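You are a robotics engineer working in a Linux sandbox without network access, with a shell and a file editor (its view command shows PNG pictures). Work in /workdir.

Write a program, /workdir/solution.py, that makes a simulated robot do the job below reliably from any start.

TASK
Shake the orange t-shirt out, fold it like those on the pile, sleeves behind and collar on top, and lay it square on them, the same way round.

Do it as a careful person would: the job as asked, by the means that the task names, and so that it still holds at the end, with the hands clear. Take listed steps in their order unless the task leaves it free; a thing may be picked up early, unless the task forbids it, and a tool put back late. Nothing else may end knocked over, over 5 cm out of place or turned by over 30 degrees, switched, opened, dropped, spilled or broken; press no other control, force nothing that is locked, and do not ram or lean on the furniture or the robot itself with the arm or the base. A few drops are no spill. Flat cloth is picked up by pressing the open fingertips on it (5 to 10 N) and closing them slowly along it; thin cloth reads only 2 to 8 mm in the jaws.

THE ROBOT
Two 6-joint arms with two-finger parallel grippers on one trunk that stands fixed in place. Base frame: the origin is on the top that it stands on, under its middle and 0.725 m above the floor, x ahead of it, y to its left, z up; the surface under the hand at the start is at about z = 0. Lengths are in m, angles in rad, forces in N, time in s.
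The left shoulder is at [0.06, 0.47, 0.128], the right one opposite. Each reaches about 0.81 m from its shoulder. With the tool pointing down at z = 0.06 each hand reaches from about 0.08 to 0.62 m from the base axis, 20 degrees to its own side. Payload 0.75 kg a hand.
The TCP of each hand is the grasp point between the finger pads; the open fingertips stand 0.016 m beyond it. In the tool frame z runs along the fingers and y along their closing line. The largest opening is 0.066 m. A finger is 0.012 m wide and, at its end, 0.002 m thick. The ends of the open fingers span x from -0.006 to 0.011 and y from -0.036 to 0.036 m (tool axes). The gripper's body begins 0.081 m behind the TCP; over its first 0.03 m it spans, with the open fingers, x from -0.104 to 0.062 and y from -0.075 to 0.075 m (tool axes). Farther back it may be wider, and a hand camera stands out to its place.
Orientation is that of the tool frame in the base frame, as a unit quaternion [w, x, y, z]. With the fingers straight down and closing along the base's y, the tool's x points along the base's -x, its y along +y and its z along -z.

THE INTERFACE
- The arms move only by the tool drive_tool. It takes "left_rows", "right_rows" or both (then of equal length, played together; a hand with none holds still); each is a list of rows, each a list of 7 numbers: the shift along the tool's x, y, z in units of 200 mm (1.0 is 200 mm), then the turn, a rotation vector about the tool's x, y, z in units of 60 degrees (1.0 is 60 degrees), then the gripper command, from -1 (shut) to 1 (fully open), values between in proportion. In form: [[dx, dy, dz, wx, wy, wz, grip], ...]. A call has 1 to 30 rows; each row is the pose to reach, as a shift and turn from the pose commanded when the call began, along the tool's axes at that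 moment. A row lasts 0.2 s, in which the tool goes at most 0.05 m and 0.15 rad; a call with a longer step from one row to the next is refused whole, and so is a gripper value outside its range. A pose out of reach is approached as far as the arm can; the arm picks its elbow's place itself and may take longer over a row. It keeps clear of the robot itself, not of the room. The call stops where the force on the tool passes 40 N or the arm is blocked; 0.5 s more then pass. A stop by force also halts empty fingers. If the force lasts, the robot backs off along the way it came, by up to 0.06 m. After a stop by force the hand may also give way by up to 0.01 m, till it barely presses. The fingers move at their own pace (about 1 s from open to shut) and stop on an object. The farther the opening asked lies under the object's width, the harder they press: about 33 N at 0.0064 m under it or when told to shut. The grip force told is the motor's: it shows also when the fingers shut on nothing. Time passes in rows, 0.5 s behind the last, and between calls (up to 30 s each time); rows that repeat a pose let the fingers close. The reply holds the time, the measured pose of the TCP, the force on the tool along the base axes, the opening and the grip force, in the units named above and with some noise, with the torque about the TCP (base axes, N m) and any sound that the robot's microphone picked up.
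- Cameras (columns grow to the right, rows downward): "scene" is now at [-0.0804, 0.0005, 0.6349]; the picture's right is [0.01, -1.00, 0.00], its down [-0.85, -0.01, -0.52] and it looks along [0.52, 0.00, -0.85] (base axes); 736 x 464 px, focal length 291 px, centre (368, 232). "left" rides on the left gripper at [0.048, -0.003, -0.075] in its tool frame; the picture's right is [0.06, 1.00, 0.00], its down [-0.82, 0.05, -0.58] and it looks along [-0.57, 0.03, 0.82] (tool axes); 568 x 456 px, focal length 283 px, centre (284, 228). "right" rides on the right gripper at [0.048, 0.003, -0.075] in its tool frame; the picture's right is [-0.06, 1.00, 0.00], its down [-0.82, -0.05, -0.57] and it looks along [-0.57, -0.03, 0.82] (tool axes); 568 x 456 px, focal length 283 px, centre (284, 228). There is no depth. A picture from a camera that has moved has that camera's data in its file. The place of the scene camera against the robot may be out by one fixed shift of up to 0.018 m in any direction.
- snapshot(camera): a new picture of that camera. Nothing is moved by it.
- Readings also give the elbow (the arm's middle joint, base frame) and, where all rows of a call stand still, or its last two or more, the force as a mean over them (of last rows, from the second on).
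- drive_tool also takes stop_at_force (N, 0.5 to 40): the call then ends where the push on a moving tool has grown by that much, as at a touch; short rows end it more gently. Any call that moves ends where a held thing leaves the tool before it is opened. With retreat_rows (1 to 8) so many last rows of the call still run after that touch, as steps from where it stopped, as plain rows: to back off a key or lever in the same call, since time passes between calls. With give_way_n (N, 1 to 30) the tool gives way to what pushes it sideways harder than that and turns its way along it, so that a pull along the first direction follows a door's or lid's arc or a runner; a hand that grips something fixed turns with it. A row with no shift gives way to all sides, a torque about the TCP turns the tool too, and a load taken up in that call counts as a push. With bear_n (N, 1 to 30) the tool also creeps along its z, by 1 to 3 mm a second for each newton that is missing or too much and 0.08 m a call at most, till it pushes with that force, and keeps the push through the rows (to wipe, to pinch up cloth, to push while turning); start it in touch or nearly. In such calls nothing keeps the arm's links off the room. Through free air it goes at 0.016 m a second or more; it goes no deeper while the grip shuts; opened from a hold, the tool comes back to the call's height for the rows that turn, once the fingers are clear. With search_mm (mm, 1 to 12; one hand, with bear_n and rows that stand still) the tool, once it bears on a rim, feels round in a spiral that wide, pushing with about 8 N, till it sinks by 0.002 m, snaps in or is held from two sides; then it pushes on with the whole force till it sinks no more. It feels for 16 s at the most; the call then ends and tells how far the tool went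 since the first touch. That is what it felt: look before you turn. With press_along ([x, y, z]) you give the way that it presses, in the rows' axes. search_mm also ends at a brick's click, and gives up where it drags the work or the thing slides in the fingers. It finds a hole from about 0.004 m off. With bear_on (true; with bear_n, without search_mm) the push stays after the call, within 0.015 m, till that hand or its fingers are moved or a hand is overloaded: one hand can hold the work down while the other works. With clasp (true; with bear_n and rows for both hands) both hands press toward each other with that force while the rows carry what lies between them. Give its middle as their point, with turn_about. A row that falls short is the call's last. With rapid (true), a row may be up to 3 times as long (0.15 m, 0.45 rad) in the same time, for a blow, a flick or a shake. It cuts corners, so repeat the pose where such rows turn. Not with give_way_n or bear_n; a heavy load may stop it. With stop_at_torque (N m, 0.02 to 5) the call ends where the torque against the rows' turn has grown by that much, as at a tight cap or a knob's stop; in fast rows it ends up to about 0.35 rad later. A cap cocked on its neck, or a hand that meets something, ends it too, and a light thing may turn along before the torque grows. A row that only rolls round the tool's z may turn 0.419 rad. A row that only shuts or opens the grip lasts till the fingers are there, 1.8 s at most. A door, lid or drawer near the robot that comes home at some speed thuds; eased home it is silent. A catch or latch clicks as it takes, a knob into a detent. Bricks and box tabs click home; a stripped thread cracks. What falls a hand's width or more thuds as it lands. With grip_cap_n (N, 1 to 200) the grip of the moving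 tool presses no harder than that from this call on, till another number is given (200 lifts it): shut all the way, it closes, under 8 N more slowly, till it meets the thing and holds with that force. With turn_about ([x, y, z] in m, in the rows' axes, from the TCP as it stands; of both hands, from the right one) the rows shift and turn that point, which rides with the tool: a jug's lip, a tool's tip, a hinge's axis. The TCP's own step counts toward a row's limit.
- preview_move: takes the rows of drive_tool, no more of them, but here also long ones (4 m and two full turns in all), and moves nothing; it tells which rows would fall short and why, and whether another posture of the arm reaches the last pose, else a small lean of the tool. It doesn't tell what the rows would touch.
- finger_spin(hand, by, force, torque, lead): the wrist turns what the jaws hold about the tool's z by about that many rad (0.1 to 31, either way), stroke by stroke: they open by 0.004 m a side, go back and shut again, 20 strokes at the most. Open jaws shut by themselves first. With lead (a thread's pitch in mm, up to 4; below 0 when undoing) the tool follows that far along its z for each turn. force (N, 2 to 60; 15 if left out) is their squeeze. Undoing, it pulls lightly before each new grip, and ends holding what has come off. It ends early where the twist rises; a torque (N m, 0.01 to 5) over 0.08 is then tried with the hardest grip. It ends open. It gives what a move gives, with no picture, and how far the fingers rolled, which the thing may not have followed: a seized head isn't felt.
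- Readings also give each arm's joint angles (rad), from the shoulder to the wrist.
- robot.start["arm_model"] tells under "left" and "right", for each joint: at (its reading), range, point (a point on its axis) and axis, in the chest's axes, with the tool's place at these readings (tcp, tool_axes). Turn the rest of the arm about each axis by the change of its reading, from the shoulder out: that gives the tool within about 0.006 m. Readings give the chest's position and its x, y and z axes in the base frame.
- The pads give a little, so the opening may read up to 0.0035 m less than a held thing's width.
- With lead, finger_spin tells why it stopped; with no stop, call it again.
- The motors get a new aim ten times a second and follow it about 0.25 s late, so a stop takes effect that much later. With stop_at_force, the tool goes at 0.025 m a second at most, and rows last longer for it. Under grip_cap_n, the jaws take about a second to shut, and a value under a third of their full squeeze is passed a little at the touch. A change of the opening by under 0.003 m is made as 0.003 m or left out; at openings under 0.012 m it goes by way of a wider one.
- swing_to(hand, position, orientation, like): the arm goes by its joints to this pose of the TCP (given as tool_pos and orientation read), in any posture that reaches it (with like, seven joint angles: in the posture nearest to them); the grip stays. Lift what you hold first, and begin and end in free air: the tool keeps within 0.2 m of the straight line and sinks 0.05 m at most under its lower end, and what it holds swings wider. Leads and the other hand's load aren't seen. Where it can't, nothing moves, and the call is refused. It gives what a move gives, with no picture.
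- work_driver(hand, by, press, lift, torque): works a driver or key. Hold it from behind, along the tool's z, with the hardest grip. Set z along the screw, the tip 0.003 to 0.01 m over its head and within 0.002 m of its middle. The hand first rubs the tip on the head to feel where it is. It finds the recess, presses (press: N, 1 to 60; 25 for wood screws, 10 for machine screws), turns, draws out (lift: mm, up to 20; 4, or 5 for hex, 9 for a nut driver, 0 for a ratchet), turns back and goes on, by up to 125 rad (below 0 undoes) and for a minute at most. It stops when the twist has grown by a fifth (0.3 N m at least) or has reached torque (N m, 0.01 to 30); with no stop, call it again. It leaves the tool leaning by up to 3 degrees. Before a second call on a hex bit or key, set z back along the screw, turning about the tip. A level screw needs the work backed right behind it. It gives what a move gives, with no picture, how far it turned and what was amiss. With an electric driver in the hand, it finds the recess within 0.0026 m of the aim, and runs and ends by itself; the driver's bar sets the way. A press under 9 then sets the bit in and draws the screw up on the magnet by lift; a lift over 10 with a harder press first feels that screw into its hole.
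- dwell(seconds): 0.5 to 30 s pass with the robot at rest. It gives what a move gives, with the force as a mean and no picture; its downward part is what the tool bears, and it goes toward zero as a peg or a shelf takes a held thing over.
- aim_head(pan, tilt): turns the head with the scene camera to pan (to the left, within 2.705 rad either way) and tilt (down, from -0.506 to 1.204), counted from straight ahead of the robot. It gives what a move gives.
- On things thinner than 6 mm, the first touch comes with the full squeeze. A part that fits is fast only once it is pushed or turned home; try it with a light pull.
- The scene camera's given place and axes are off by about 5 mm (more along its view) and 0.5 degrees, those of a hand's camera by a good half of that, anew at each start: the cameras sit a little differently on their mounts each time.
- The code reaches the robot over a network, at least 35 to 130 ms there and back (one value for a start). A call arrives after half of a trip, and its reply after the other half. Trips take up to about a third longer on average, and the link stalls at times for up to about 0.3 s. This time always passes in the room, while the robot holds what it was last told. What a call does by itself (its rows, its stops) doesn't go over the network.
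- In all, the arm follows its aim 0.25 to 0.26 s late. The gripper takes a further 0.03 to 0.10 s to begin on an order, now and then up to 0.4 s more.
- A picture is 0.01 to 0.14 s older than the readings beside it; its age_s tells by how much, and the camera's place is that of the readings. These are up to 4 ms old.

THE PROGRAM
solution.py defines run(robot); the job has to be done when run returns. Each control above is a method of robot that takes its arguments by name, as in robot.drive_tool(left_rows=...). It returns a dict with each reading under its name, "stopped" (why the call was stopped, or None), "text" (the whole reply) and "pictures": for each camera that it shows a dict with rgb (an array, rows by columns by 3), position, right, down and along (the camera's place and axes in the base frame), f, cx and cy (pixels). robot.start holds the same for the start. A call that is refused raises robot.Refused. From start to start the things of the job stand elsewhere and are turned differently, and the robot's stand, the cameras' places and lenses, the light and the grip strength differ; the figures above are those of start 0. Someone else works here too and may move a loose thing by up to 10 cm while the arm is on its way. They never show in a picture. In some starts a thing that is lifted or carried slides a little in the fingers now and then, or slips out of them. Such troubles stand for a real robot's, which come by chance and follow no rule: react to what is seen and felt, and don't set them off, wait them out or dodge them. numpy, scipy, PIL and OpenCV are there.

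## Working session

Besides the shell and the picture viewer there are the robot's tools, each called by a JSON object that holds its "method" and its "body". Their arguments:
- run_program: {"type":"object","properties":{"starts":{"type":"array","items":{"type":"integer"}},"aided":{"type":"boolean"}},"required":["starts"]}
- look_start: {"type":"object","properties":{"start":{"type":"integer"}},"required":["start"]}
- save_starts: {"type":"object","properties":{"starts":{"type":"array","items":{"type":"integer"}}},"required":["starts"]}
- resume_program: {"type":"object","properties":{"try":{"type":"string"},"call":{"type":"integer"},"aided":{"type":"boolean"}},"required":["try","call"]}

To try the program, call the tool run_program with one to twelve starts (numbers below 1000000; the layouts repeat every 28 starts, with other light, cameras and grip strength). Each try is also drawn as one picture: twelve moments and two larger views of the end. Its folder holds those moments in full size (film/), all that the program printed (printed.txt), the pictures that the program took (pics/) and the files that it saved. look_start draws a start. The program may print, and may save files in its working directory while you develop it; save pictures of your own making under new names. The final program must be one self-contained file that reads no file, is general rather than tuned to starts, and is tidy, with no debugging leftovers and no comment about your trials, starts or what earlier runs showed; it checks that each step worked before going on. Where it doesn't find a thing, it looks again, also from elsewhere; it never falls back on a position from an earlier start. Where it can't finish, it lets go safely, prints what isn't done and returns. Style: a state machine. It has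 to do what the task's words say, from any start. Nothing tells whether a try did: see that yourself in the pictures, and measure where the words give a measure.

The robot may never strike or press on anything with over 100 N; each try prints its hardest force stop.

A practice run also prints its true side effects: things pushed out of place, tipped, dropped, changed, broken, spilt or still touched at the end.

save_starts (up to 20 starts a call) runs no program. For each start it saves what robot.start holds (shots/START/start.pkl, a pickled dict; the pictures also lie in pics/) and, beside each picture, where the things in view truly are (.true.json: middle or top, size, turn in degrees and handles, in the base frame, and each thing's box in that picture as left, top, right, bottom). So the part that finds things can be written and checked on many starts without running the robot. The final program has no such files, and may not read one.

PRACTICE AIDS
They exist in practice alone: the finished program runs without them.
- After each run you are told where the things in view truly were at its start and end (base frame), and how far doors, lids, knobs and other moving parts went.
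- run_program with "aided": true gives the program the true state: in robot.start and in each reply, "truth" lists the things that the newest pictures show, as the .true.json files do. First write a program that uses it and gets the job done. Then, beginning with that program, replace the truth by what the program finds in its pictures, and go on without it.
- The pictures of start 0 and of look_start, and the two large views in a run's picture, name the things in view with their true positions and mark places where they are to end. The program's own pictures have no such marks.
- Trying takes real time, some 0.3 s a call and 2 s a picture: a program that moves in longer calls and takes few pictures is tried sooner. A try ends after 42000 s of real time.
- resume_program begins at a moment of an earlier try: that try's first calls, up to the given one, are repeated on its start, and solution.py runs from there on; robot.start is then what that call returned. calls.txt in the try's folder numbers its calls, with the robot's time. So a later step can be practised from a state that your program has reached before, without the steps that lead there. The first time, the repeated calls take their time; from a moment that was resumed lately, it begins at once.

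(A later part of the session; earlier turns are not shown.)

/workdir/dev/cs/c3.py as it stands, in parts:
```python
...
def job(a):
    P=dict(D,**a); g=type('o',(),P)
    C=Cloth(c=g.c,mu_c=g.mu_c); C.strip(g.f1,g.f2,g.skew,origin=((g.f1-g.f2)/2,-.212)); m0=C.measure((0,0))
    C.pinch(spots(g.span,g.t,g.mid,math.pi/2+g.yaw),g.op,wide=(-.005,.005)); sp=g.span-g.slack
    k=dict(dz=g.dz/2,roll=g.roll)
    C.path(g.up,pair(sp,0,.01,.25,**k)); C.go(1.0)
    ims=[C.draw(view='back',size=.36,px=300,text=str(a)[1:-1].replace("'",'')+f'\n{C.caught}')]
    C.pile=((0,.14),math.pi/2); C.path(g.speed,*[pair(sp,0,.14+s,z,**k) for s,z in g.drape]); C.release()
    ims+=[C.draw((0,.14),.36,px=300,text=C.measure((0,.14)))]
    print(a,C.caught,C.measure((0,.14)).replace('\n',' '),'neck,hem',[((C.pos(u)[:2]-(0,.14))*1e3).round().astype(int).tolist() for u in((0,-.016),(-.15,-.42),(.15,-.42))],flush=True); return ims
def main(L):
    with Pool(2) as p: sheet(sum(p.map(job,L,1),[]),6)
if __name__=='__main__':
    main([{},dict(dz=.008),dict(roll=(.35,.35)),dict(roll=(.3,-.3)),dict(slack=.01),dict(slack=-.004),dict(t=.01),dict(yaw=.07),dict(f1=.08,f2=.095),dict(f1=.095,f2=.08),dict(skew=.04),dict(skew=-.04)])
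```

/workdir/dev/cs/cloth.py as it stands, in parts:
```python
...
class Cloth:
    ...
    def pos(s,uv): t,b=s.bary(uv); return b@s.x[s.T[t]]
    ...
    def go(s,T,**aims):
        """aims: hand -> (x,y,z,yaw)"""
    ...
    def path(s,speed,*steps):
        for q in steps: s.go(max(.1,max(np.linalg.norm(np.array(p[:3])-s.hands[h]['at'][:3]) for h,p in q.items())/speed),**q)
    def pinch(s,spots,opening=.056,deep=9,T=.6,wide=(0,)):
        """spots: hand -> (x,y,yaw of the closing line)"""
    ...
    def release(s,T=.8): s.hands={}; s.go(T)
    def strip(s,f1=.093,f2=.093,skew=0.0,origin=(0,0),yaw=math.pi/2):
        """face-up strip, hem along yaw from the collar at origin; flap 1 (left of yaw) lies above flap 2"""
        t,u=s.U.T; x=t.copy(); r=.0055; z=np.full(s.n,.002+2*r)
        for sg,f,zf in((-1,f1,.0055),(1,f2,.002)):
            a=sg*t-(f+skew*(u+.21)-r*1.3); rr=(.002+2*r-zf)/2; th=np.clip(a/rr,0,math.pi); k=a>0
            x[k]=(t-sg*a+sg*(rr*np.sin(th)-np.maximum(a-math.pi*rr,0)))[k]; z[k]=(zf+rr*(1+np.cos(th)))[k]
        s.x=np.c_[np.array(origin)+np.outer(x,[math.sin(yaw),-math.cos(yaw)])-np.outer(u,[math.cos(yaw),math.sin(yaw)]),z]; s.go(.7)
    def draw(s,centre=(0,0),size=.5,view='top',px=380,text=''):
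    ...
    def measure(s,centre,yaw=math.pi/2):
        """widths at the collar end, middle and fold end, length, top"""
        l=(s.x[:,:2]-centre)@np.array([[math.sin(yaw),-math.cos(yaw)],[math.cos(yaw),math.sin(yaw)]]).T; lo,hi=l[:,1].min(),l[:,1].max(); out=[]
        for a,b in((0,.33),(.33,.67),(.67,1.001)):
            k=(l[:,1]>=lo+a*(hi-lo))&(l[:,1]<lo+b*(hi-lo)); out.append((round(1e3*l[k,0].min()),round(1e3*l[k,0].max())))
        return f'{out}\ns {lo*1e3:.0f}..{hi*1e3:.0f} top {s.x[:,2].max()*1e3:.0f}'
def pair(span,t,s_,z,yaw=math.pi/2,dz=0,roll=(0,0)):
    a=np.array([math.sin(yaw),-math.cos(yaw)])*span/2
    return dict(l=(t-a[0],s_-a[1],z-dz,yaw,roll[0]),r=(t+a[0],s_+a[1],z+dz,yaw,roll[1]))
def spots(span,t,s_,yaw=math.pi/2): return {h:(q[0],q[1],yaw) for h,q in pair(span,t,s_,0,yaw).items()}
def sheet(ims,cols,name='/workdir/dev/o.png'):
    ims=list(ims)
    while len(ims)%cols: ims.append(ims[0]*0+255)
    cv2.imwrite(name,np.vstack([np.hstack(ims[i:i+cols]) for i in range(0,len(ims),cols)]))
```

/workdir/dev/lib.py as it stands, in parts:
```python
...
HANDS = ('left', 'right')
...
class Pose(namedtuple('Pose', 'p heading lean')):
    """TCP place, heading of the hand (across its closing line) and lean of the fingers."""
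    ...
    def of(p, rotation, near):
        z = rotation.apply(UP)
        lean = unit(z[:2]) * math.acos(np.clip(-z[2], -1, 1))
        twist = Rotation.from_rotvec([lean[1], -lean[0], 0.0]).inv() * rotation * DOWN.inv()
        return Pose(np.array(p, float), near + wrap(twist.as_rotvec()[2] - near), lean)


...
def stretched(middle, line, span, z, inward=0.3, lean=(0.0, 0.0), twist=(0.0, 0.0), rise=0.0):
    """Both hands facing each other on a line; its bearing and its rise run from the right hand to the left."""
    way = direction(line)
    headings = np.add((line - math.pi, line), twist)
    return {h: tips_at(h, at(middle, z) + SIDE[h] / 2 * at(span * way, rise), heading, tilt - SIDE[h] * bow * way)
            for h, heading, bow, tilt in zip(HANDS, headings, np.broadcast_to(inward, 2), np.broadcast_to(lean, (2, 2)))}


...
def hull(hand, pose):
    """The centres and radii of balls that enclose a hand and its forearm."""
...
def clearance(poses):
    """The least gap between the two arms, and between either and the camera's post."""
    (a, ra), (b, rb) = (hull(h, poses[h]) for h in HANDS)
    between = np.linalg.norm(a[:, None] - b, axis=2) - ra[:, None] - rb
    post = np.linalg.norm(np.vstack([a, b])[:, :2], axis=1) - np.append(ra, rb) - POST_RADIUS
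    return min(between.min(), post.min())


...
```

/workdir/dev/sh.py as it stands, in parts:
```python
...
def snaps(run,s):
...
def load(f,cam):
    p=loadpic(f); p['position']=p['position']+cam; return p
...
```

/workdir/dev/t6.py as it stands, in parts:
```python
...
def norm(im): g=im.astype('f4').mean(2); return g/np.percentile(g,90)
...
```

View /workdir/dev/o.png

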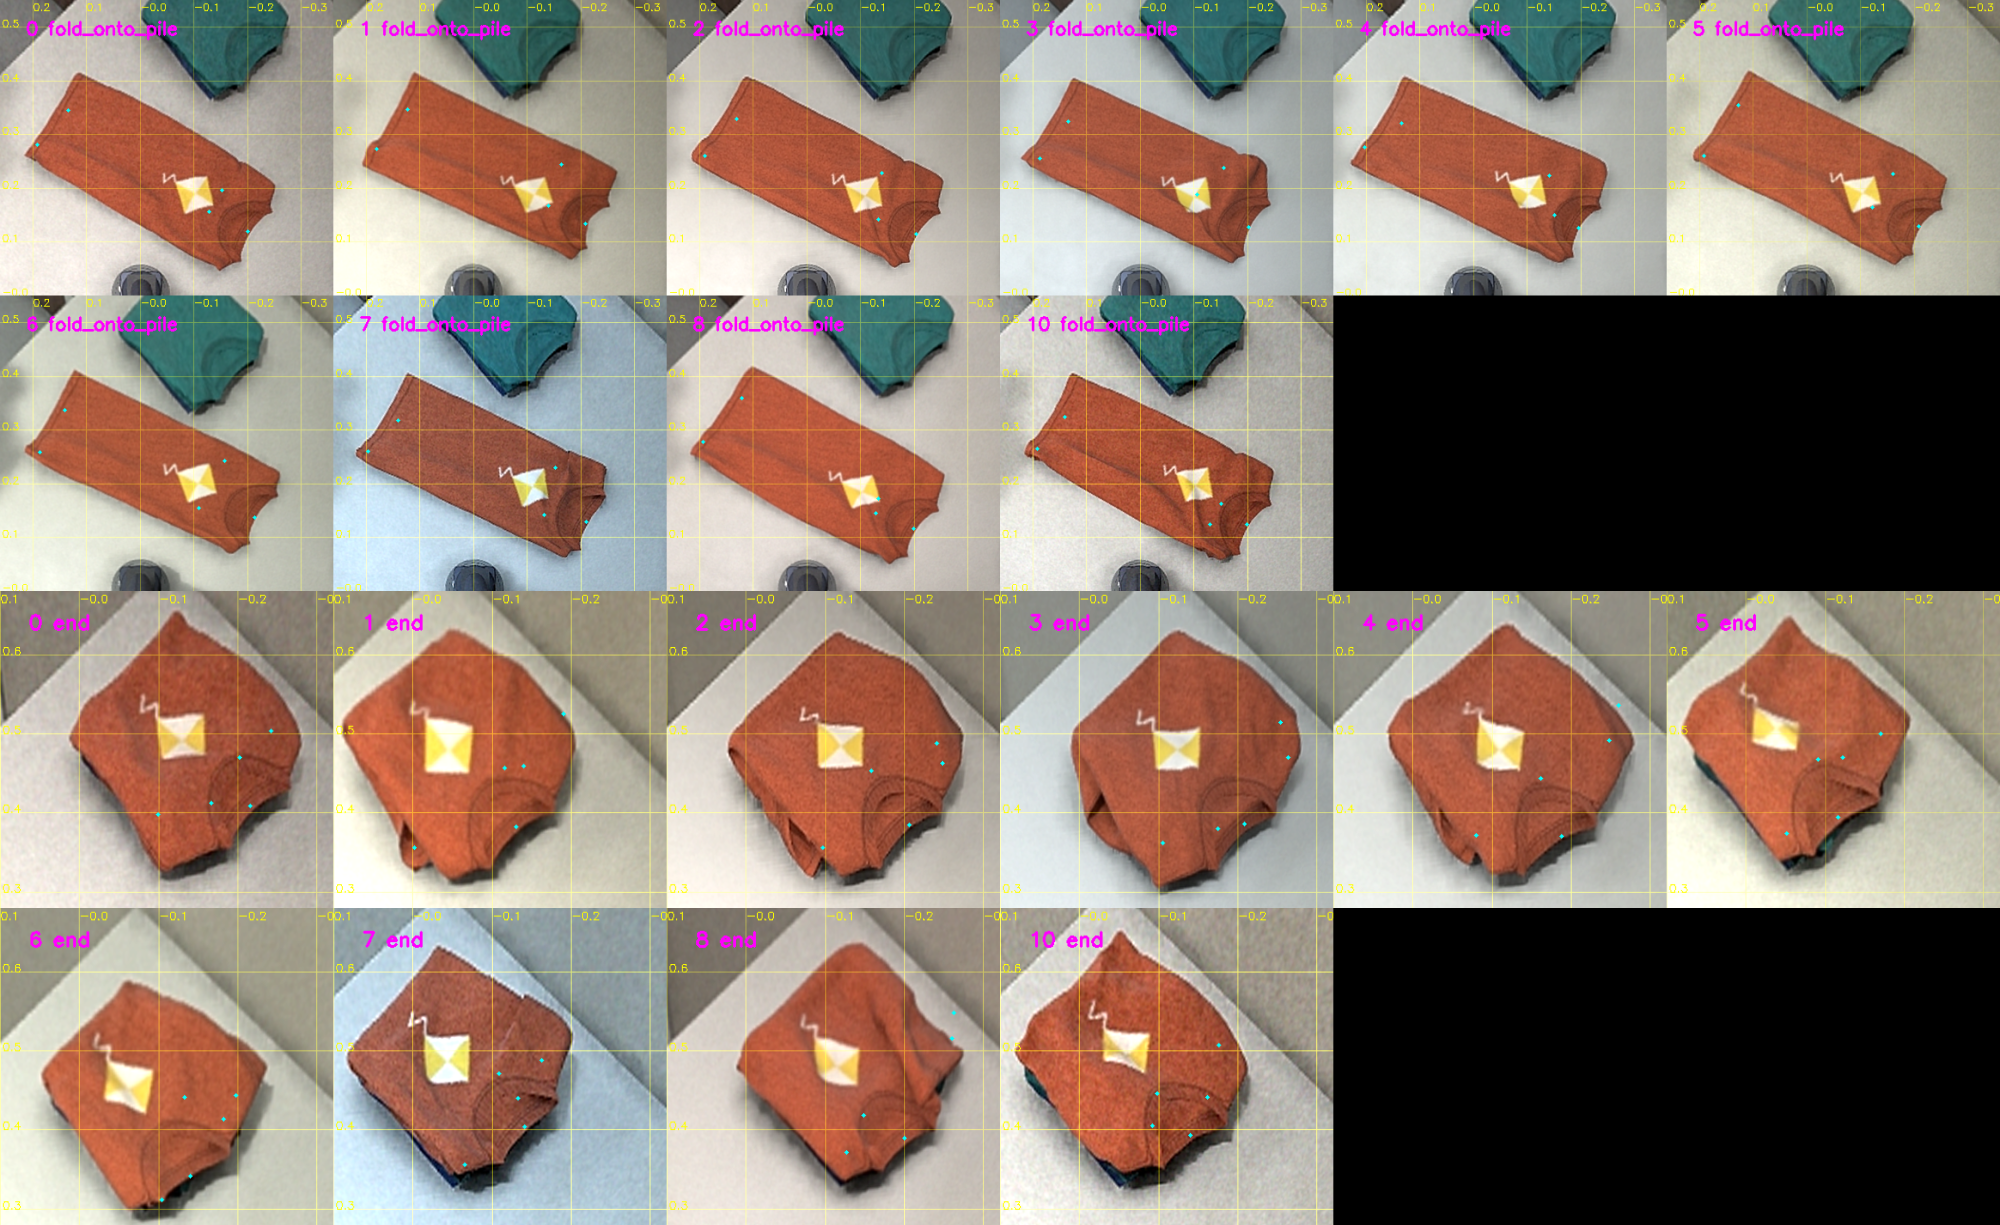

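```bash
cd /workdir/runs; for r in $(ls | cut -d_ -f1 | sort -u); do n=$(ls -d ${r}_* | wc -l); d=$(ls -d ${r}_* | head -1); echo "$r n=$n $(grep -E '^  #.*t=' $d/log.txt 2>/dev/null | tail -1 | cut -c1-32) $(tail -1 $d/calls.txt | cut -c1-50) $(stat -c %y $d/solution.py | cut -c9-19) $(stat -c %y $d/film.png | cut -c9-19)"; done; ls /workdir/runs | grep -v _start; head -20 017_start0/calls.txt
```

```text
002 n=1    
004 n=1  15 15.0 s snapshot 31 02:55:33 01 00:00:00
005 n=4  9 14.7 s snapshot 31 03:06:39 01 00:00:00
006 n=12  34 45.4 s snapshot 31 03:16:04 01 00:00:00
007 n=4  9 8.9 s drive_tool 31 03:43:30 01 00:00:00
008 n=12   #32 t=56.3 (1921s) n=7 rapid | 33 56.3 s snapshot 31 03:52:09 01 00:00:00
009 n=12  2 1.2 s snapshot 31 04:55:43 01 00:00:00
010 n=12   #49 t=91.0 (3879s) n=10 | l [- 50 91.0 s snapshot 31 04:59:42 01 00:00:00
011 n=1  7 9.2 s dwell 31 06:33:36 01 00:00:00
012 n=1  7 12.9 s dwell 31 06:36:56 01 00:00:00
013 n=12   #68 t=138.5 (5029s) n=13 rapid 70 138.8 s snapshot 31 06:54:14 01 00:00:00
014 n=12   #46 t=95.7 (3276s) n=7 rapid | 48 96.0 s snapshot 31 14:39:16 01 00:00:00
015 n=12   #93 t=169.5 (4558s) n=5 rapid  94 169.5 s snapshot 31 16:19:23 01 00:00:00
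016 n=12   #77 t=153.7 (4739s) n=12 rapid 78 153.7 s snapshot 31 18:26:39 01 00:00:00
017 n=12   #86 t=199.3 (6713s) n=10 rapid 87 199.3 s snapshot 31 20:09:52 01 00:00:00
1 1.1 s aim_head
2 1.2 s snapshot
3 1.4 s snapshot
4 2.8 s drive_tool
5 3.8 s drive_tool
6 9.4 s drive_tool
7 11.8 s drive_tool
8 14.0 s drive_tool
9 14.0 s snapshot
10 16.2 s drive_tool
11 16.3 s snapshot
12 18.5 s drive_tool
13 19.5 s drive_tool
14 23.1 s drive_tool
15 26.7 s drive_tool
16 29.1 s drive_tool
17 29.1 s snapshot
18 31.9 s drive_tool
19 32.0 s snapshot
20 34.1 s drive_tooltail: cannot open '002_start1/calls.txt' for reading: No such file or directory
stat: cannot statx '002_start1/solution.py': No such file or directory
stat: cannot statx '002_start1/film.png': No such file or directory
```

```bash
cd /workdir/dev; COLS=5 RES=0.0013 BOX="(-0.02,0.45),(-0.36,0.2)" python3 sh.py 017 turn_hem_under 0,2,3,4,5,6; cp o.png o1.png; COLS=5 RES=0.0013 BOX="(-0.02,0.45),(-0.36,0.2)" python3 sh.py 017 fold_in_half 8,9,10,11;  python3 -c "
import cv2,numpy as np
a,b=cv2.imread('o1.png'),cv2.imread('o.png'); w=2000
f=lambda i:cv2.resize(i,(w,int(i.shape[0]*w/i.shape[1])),interpolation=cv2.INTER_AREA)
cv2.imwrite('o.png',np.vstack([f(a),f(b)]))"; python3 - <<'E'
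import pickle,numpy as np,math,sys
sys.path.insert(0,'/workdir/dev')
from sh import snaps
a=math.radians(62); A=np.array([[math.sin(a),-math.cos(a)],[math.cos(a),math.sin(a)]])
for run,tags in(('015',['fold_onto_pile']),('016',['fold_in_half','fold_onto_pile']),('017',['turn_hem_under','fold_in_half'])):
  for s in range(12):
    L,cam=snaps(run,s); q=[x for x in L if x[0] in tags]
    if not q: continue
    o=[x for x in q[0][2] if 'orange' in x['name']][0]
    c={'015':(0.235,-0.012),'016':(0.19,-0.101),'017':(0.177,-0.072) if s<8 else (0.205,-0.056)}[run]
    f=lambda p:np.round(1000*A@(np.array(p[:2])-c)).astype(int).tolist()
    print(run,s,[f(p) for p in o['own_corners']],f(o['neck']),[f(p) for p in o['corners']],o.get('top_z'))
E
```

```text
015 0 [[29, 180], [-54, 200], [31, -143], [-14, -141]] [-13, -222] [[-94, 199], [-108, -204], [81, -217], [94, 189]] 0.025
015 1 [[35, 170], [-57, 187], [78, -130], [0, -145]] [3, -221] [[-100, 189], [-70, -225], [106, -222], [91, 180]] 0.028
015 2 [[16, 168], [-73, 189], [53, -118], [-26, -152]] [-16, -227] [[-93, 196], [-93, -218], [92, -220], [93, 182]] 0.028
015 3 [[11, 170], [-75, 184], [69, -126], [4, -107]] [-6, -219] [[-98, 202], [-83, -221], [98, -196], [79, 184]] 0.041
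015 4 [[7, 168], [-65, 208], [51, -121], [-10, -164]] [-11, -214] [[-98, 208], [-86, -211], [109, -200], [82, 190]] 0.029
015 5 [[40, 178], [-73, 191], [62, -136], [-11, -132]] [-1, -224] [[-95, 193], [-87, -214], [94, -217], [97, 186]] 0.027
015 6 [[18, 182], [-72, 185], [75, -127], [-25, -125]] [9, -225] [[-93, 195], [-69, -220], [93, -224], [83, 193]] 0.026
015 7 [[1, 173], [-76, 195], [62, -127], [-26, -151]] [-1, -227] [[-98, 198], [-82, -218], [90, -210], [79, 189]] 0.034
015 8 [[48, 175], [-58, 200], [2, -137], [-25, -146]] [-17, -222] [[-98, 202], [-99, -208], [91, -218], [104, 183]] 0.028
015 10 [[7, 176], [-68, 192], [1, -158], [-42, -157]] [-11, -219] [[-92, 199], [-100, -200], [98, -210], [81, 191]] 0.041
016 0 [[-11, 182], [-75, 194], [32, -136], [-21, -143]] [-9, -223] [[-96, 204], [-110, -199], [66, -226], [68, 198]] 0.025
016 1 [[19, 170], [-45, 193], [75, -132], [-34, -157]] [7, -232] [[-100, 189], [-69, -229], [100, -211], [84, 178]] 0.035
016 2 [[-28, 182], [-53, 203], [54, -130], [-77, -146]] [6, -224] [[-90, 204], [-89, -208], [72, -230], [72, 195]] 0.026
016 3 [[-3, 172], [-66, 195], [72, -123], [-33, -156]] [8, -222] [[-93, 196], [-75, -215], [93, -227], [83, 189]] 0.026
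016 4 [[-5, 182], [-55, 210], [33, -123], [-28, -126]] [22, -216] [[-96, 210], [-81, -196], [71, -225], [71, 188]] 0.034
016 5 [[6, 176], [-50, 196], [50, -139], [-30, -138]] [-2, -225] [[-99, 195], [-96, -212], [74, -228], [76, 184]] 0.028
016 6 [[46, 167], [-58, 189], [68, -134], [-31, -164]] [17, -224] [[-107, 181], [-61, -225], [92, -212], [101, 164]] 0.035
016 8 [[-4, 177], [-61, 194], [45, -137], [-41, -134]] [-3, -226] [[-104, 193], [-98, -208], [72, -227], [52, 193]] 0.027
016 9 [[9, 166], [-44, 193], [60, -141], [-47, -137]] [-2, -235] [[-97, 192], [-91, -224], [75, -223], [79, 178]] 0.034
016 10 [[-17, 187], [-44, 200], [30, -150], [-34, -143]] [-3, -219] [[-97, 197], [-107, -194], [63, -228], [71, 194]] 0.029
016 11 [[13, 173], [-59, 200], [68, -115], [-45, -134]] [4, -224] [[-96, 202], [-73, -218], [90, -215], [92, 183]] 0.033
017 0 [[-6, 176], [-69, 194], [29, -148], [-16, -136]] [-11, -223] [[-88, 201], [-110, -196], [72, -222], [82, 189]] 0.024
017 1 [[129, -92], [28, 163], [-27, -56], [71, -114]] [50, -193] [[25, 167], [-54, -208], [106, -189], [82, 182]] 0.035
017 2 [[11, 178], [-45, 205], [62, -135], [-51, -144]] [0, -223] [[-93, 202], [-86, -212], [88, -221], [85, 194]] 0.025
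017 3 [[27, 174], [-61, 201], [39, -122], [-25, -157]] [-3, -226] [[-95, 201], [-56, -238], [105, -221], [97, 184]] 0.028
017 4 [[-18, 175], [-57, 209], [61, -123], [-26, -136]] [17, -219] [[-96, 207], [-39, -230], [94, -221], [72, 198]] 0.024
017 5 [[38, 182], [-50, 196], [35, -145], [-10, -146]] [5, -222] [[-97, 192], [-85, -213], [96, -216], [89, 191]] 0.031
017 6 [[5, 172], [-59, 194], [67, -140], [5, -130]] [18, -228] [[-95, 184], [-76, -211], [95, -230], [76, 189]] 0.028
017 8 [[12, 182], [-68, 192], [35, -148], [-35, -115]] [9, -221] [[-96, 190], [-93, -201], [86, -224], [77, 197]] 0.027
017 9 [[12, 173], [-46, 197], [21, -148], [-35, -154]] [1, -225] [[-86, 198], [-84, -209], [99, -221], [88, 187]] 0.03
017 10 [[-34, 141], [-39, 184], [-23, -142], [-12, -123]] [3, -223] [[-95, 196], [-100, -204], [64, -224], [57, 189]] 0.042
017 11 [[23, 171], [-59, 200], [60, -127], [-13, -148]] [10, -223] [[-91, 201], [-73, -217], [95, -217], [94, 185]] 0.03
```

View /workdir/dev/o.png

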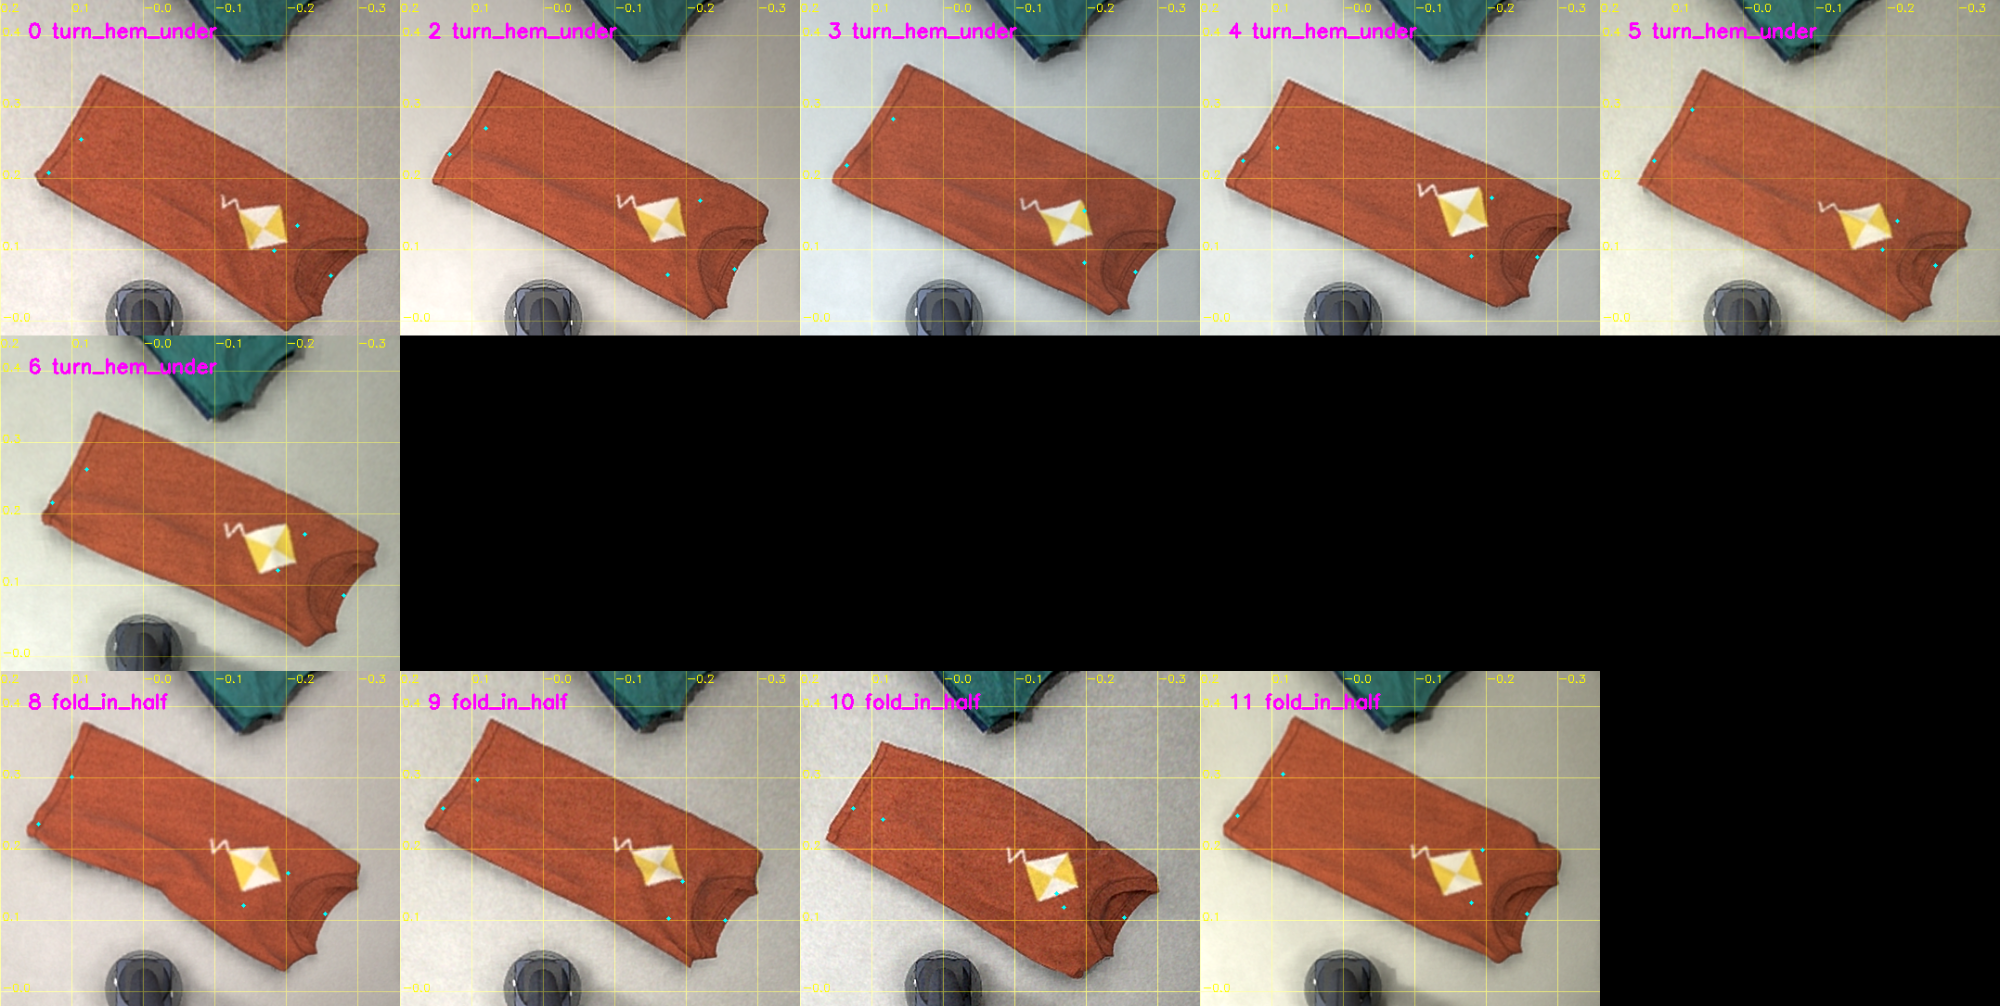

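```bash
cd /workdir/dev/cs; cat > c4.py <<'E'
from cloth import *
import time,sys
from multiprocessing import Pool
D=dict(c=.018,f1=.089,f2=.089,skew=0,span=.085,t=0,dz=0,roll=(0.25,0),slack=0,yaw=0,mid=.008,mu_c=.8,mu_t=.35,speed=.18,op=.056,up=.25,lift=((.01,.25),),again=0,wait=1.,
       drape=((-.14,.245),(-.04,.15),(.03,.095),(.083,.055)))
def job(a):
    P=dict(D,**a); g=type('o',(),P)
    C=Cloth(c=g.c,mu_c=g.mu_c,mu_t=g.mu_t); C.strip(g.f1,g.f2,g.skew,origin=((g.f1-g.f2)/2,-.212)); m0=C.measure((0,0))
    C.pinch(spots(g.span,g.t,g.mid,math.pi/2+g.yaw),g.op,wide=(-.005,.005)); sp=g.span-g.slack
    k=dict(dz=g.dz/2,roll=g.roll)
    C.path(g.up,*[pair(sp,0,s,z,**k) for s,z in g.lift]); C.go(g.wait); o=g.lift[-1][0]+.13
    ims=[C.draw(view='back',size=.36,px=300,text=str(a)[1:-1].replace("'",'')+f'\n{C.caught}')]
    C.pile=((0,o),math.pi/2); C.path(g.speed,*[pair(sp,0,o+s,z,**k) for s,z in g.drape])
    for i in range(g.again):
        C.go(.5); C.path(g.speed,*[pair(sp,0,o+s,z,**k) for s,z in ((.05,.11),(-.02,.2),(-.09,.255),(-.13,.255))]); C.go(.5); C.path(g.speed,*[pair(sp,0,o+s,z,**k) for s,z in g.drape])
    C.release()
    ims+=[C.draw((0,o),.36,px=300,text=C.measure((0,o)))]
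    print(a,C.caught,C.measure((0,o)).replace('\n',' '),'neck,hem',[((C.pos(u)[:2]-(0,o))*1e3).round().astype(int).tolist() for u in((0,-.016),(-.15,-.42),(.15,-.42))],flush=True); return ims
def main(L):
    with Pool(2) as p: sheet(sum(p.map(job,L,1),[]),6)
if __name__=='__main__':
    main([{},dict(again=1),dict(again=2),dict(lift=((-.03,.09),(-.1,.17),(-.18,.25))),dict(lift=((.05,.09),(.12,.17),(.15,.25))),dict(up=.6),dict(up=.1),
      dict(drape=((-.11,.25),(-.1,.22),(-.05,.17),(.03,.095),(.083,.055))),dict(drape=((-.14,.245),(-.125,.2),(-.04,.11),(.03,.07),(.083,.055))),dict(drape=((-.14,.245),(-.04,.19),(.03,.13),(.083,.055))),dict(speed=.4),dict(span=.1)])
E
time python3 c4.py; cd /workdir/dev; python3 - <<'E'
import pickle,glob
exec(open('lib.py').read()); exec(open('see.py').read())
for run in('015','016','017'):
  m=[]
  for d in glob.glob(f'/workdir/runs/{run}_start*'):
    rec=pickle.load(open(d+'/rec.pkl','rb'))
    for n,kw,cmd,rep in rec:
      if n!='drive_tool': continue
      P={h:Pose.of(rep[h+'_tool_pos'],Rotation.from_quat(np.roll(rep[h+'_orientation'],-1)),0) for h in HANDS}
      (a,ra),(b,rb)=(hull(h,P[h]) for h in HANDS); m.append((round((np.linalg.norm(a[:,None]-b,axis=2)-ra[:,None]-rb).min(),3),round(np.linalg.norm(P['left'].p-P['right'].p),3),rep['stopped']))
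  print(run,sorted(m,key=lambda q:q[0])[:6])
for span in(.07,.085,.1):
  for inw in((.6,.1),(.5,.1),(.4,.3),(.35,.25),(.7,0),(.75,.1),(.8,-.1)):
    P=stretched([.2165,-.019],math.radians(152),span,.012,inw,twist=(0,-math.pi)); (a,ra),(b,rb)=(hull(h,P[h]) for h in HANDS)
    print(span,inw,round((np.linalg.norm(a[:,None]-b,axis=2)-ra[:,None]-rb).min(),3),round(clearance(P),3))
rec=pickle.load(open('/workdir/runs/015_start0/rec.pkl','rb')); print([x for x in rec[2][3]['truth']])
E
```

```text
{} [2, 2] [(-95, 94), (-88, 90), (-87, 86)] s -106..114 top 75 neck,hem [[-1, -91], [-26, -79], [34, -82]]
{'again': 1} [2, 2] [(-92, 96), (-87, 90), (-87, 86)] s -105..114 top 75 neck,hem [[1, -91], [-20, -79], [38, -81]]
{'lift': ((-0.03, 0.09), (-0.1, 0.17), (-0.18, 0.25))} [2, 2] [(-91, 101), (-81, 93), (-87, 87)] s -107..113 top 77 neck,hem [[1, -93], [-28, -82], [44, -81]]
{'again': 2} [2, 2] [(-94, 93), (-91, 88), (-87, 86)] s -106..114 top 75 neck,hem [[-1, -91], [-22, -79], [36, -83]]
{'lift': ((0.05, 0.09), (0.12, 0.17), (0.15, 0.25))} [2, 2] [(-94, 100), (-86, 96), (-87, 87)] s -106..113 top 77 neck,hem [[3, -91], [-30, -79], [30, -79]]
{'up': 0.6} [2, 2] [(-94, 95), (-89, 91), (-88, 85)] s -106..113 top 75 neck,hem [[1, -91], [-25, -80], [41, -83]]
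{'up': 0.1} [2, 2] [(-96, 92), (-93, 89), (-87, 86)] s -104..114 top 76 neck,hem [[-4, -89], [-23, -82], [27, -79]]
{'drape': ((-0.11, 0.25), (-0.1, 0.22), (-0.05, 0.17), (0.03, 0.095), (0.083, 0.055))} [2, 2] [(-98, 93), (-90, 86), (-85, 86)] s -105..113 top 76 neck,hem [[-4, -90], [-18, -70], [36, -80]]
{'drape': ((-0.14, 0.245), (-0.125, 0.2), (-0.04, 0.11), (0.03, 0.07), (0.083, 0.055))} [2, 2] [(-93, 98), (-86, 92), (-87, 86)] s -103..115 top 75 neck,hem [[1, -88], [-30, -81], [41, -83]]
{'drape': ((-0.14, 0.245), (-0.04, 0.19), (0.03, 0.13), (0.083, 0.055))} [2, 2] [(-95, 99), (-88, 93), (-83, 85)] s -104..119 top 79 neck,hem [[-1, -90], [-28, -69], [51, -80]]
{'speed': 0.4} [2, 2] [(-95, 95), (-89, 90), (-88, 85)] s -102..116 top 75 neck,hem [[-1, -89], [-23, -78], [40, -80]]
{'span': 0.1} [2, 2] [(-95, 102), (-89, 93), (-87, 86)] s -105..114 top 75 neck,hem [[1, -90], [-31, -80], [39, -83]]
015 [(np.float64(0.016), np.float64(0.179), None), (np.float64(0.021), np.float64(0.185), None), (np.float64(0.021), np.float64(0.179), None), (np.float64(0.026), np.float64(0.184), None), (np.float64(0.028), np.float64(0.183), None), (np.float64(0.028), np.float64(0.187), None)]
016 [(np.float64(0.005), np.float64(0.122), None), (np.float64(0.006), np.float64(0.123), None), (np.float64(0.007), np.float64(0.128), None), (np.float64(0.007), np.float64(0.116), None), (np.float64(0.007), np.float64(0.115), None), (np.float64(0.007), np.float64(0.124), None)]
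017 [(np.float64(0.011), np.float64(0.131), None), (np.float64(0.015), np.float64(0.128), None), (np.float64(0.016), np.float64(0.132), None), (np.float64(0.016), np.float64(0.131), None), (np.float64(0.017), np.float64(0.172), None), (np.float64(0.017), np.float64(0.124), 'stopped in row 8 (left hand): the held thing left the tool; the commanded pose is now the measured one')]
0.07 (0.6, 0.1) 0.019 0.019
0.07 (0.5, 0.1) 0.01 0.01
0.07 (0.4, 0.3) 0.008 0.008
0.07 (0.35, 0.25) 0.002 0.002
0.07 (0.7, 0) 0.025 0.024
0.07 (0.75, 0.1) 0.034 0.022
0.07 (0.8, -0.1) 0.022 0.02
0.085 (0.6, 0.1) 0.03 0.027
0.085 (0.5, 0.1) 0.019 0.019
0.085 (0.4, 0.3) 0.018 0.018
0.085 (0.35, 0.25) 0.009 0.009
0.085 (0.7, 0) 0.036 0.022
0.085 (0.75, 0.1) 0.046 0.02
0.085 (0.8, -0.1) 0.034 0.02
0.1 (0.6, 0.1) 0.042 0.024
0.1 (0.5, 0.1) 0.03 0.03
0.1 (0.4, 0.3) 0.03 0.03
0.1 (0.35, 0.25) 0.019 0.019
0.1 (0.7, 0) 0.047 0.021
0.1 (0.75, 0.1) 0.059 0.02
0.1 (0.8, -0.1) 0.047 0.02
[{'name': 'orange t-shirt', 'centre': [0.147, 0.124, 0.03], 'corners': [[0.11, 0.216, 0.035], [0.055, 0.084, 0.049], [0.239, 0.034, 0.018], [0.226, 0.198, 0.002]], 'top_z': 0.078, 'own_corners': [[0.174, 0.148, 0.002], [0.219, 0.11, 0.002], [0.197, 0.145, 0.023], [0.129, 0.094, 0.001]], 'lies_open': 0.21, 'neck': [0.184, 0.062, 0.003]}]
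real	1m30.825s
user	2m51.389s
sys	0m1.189s
```

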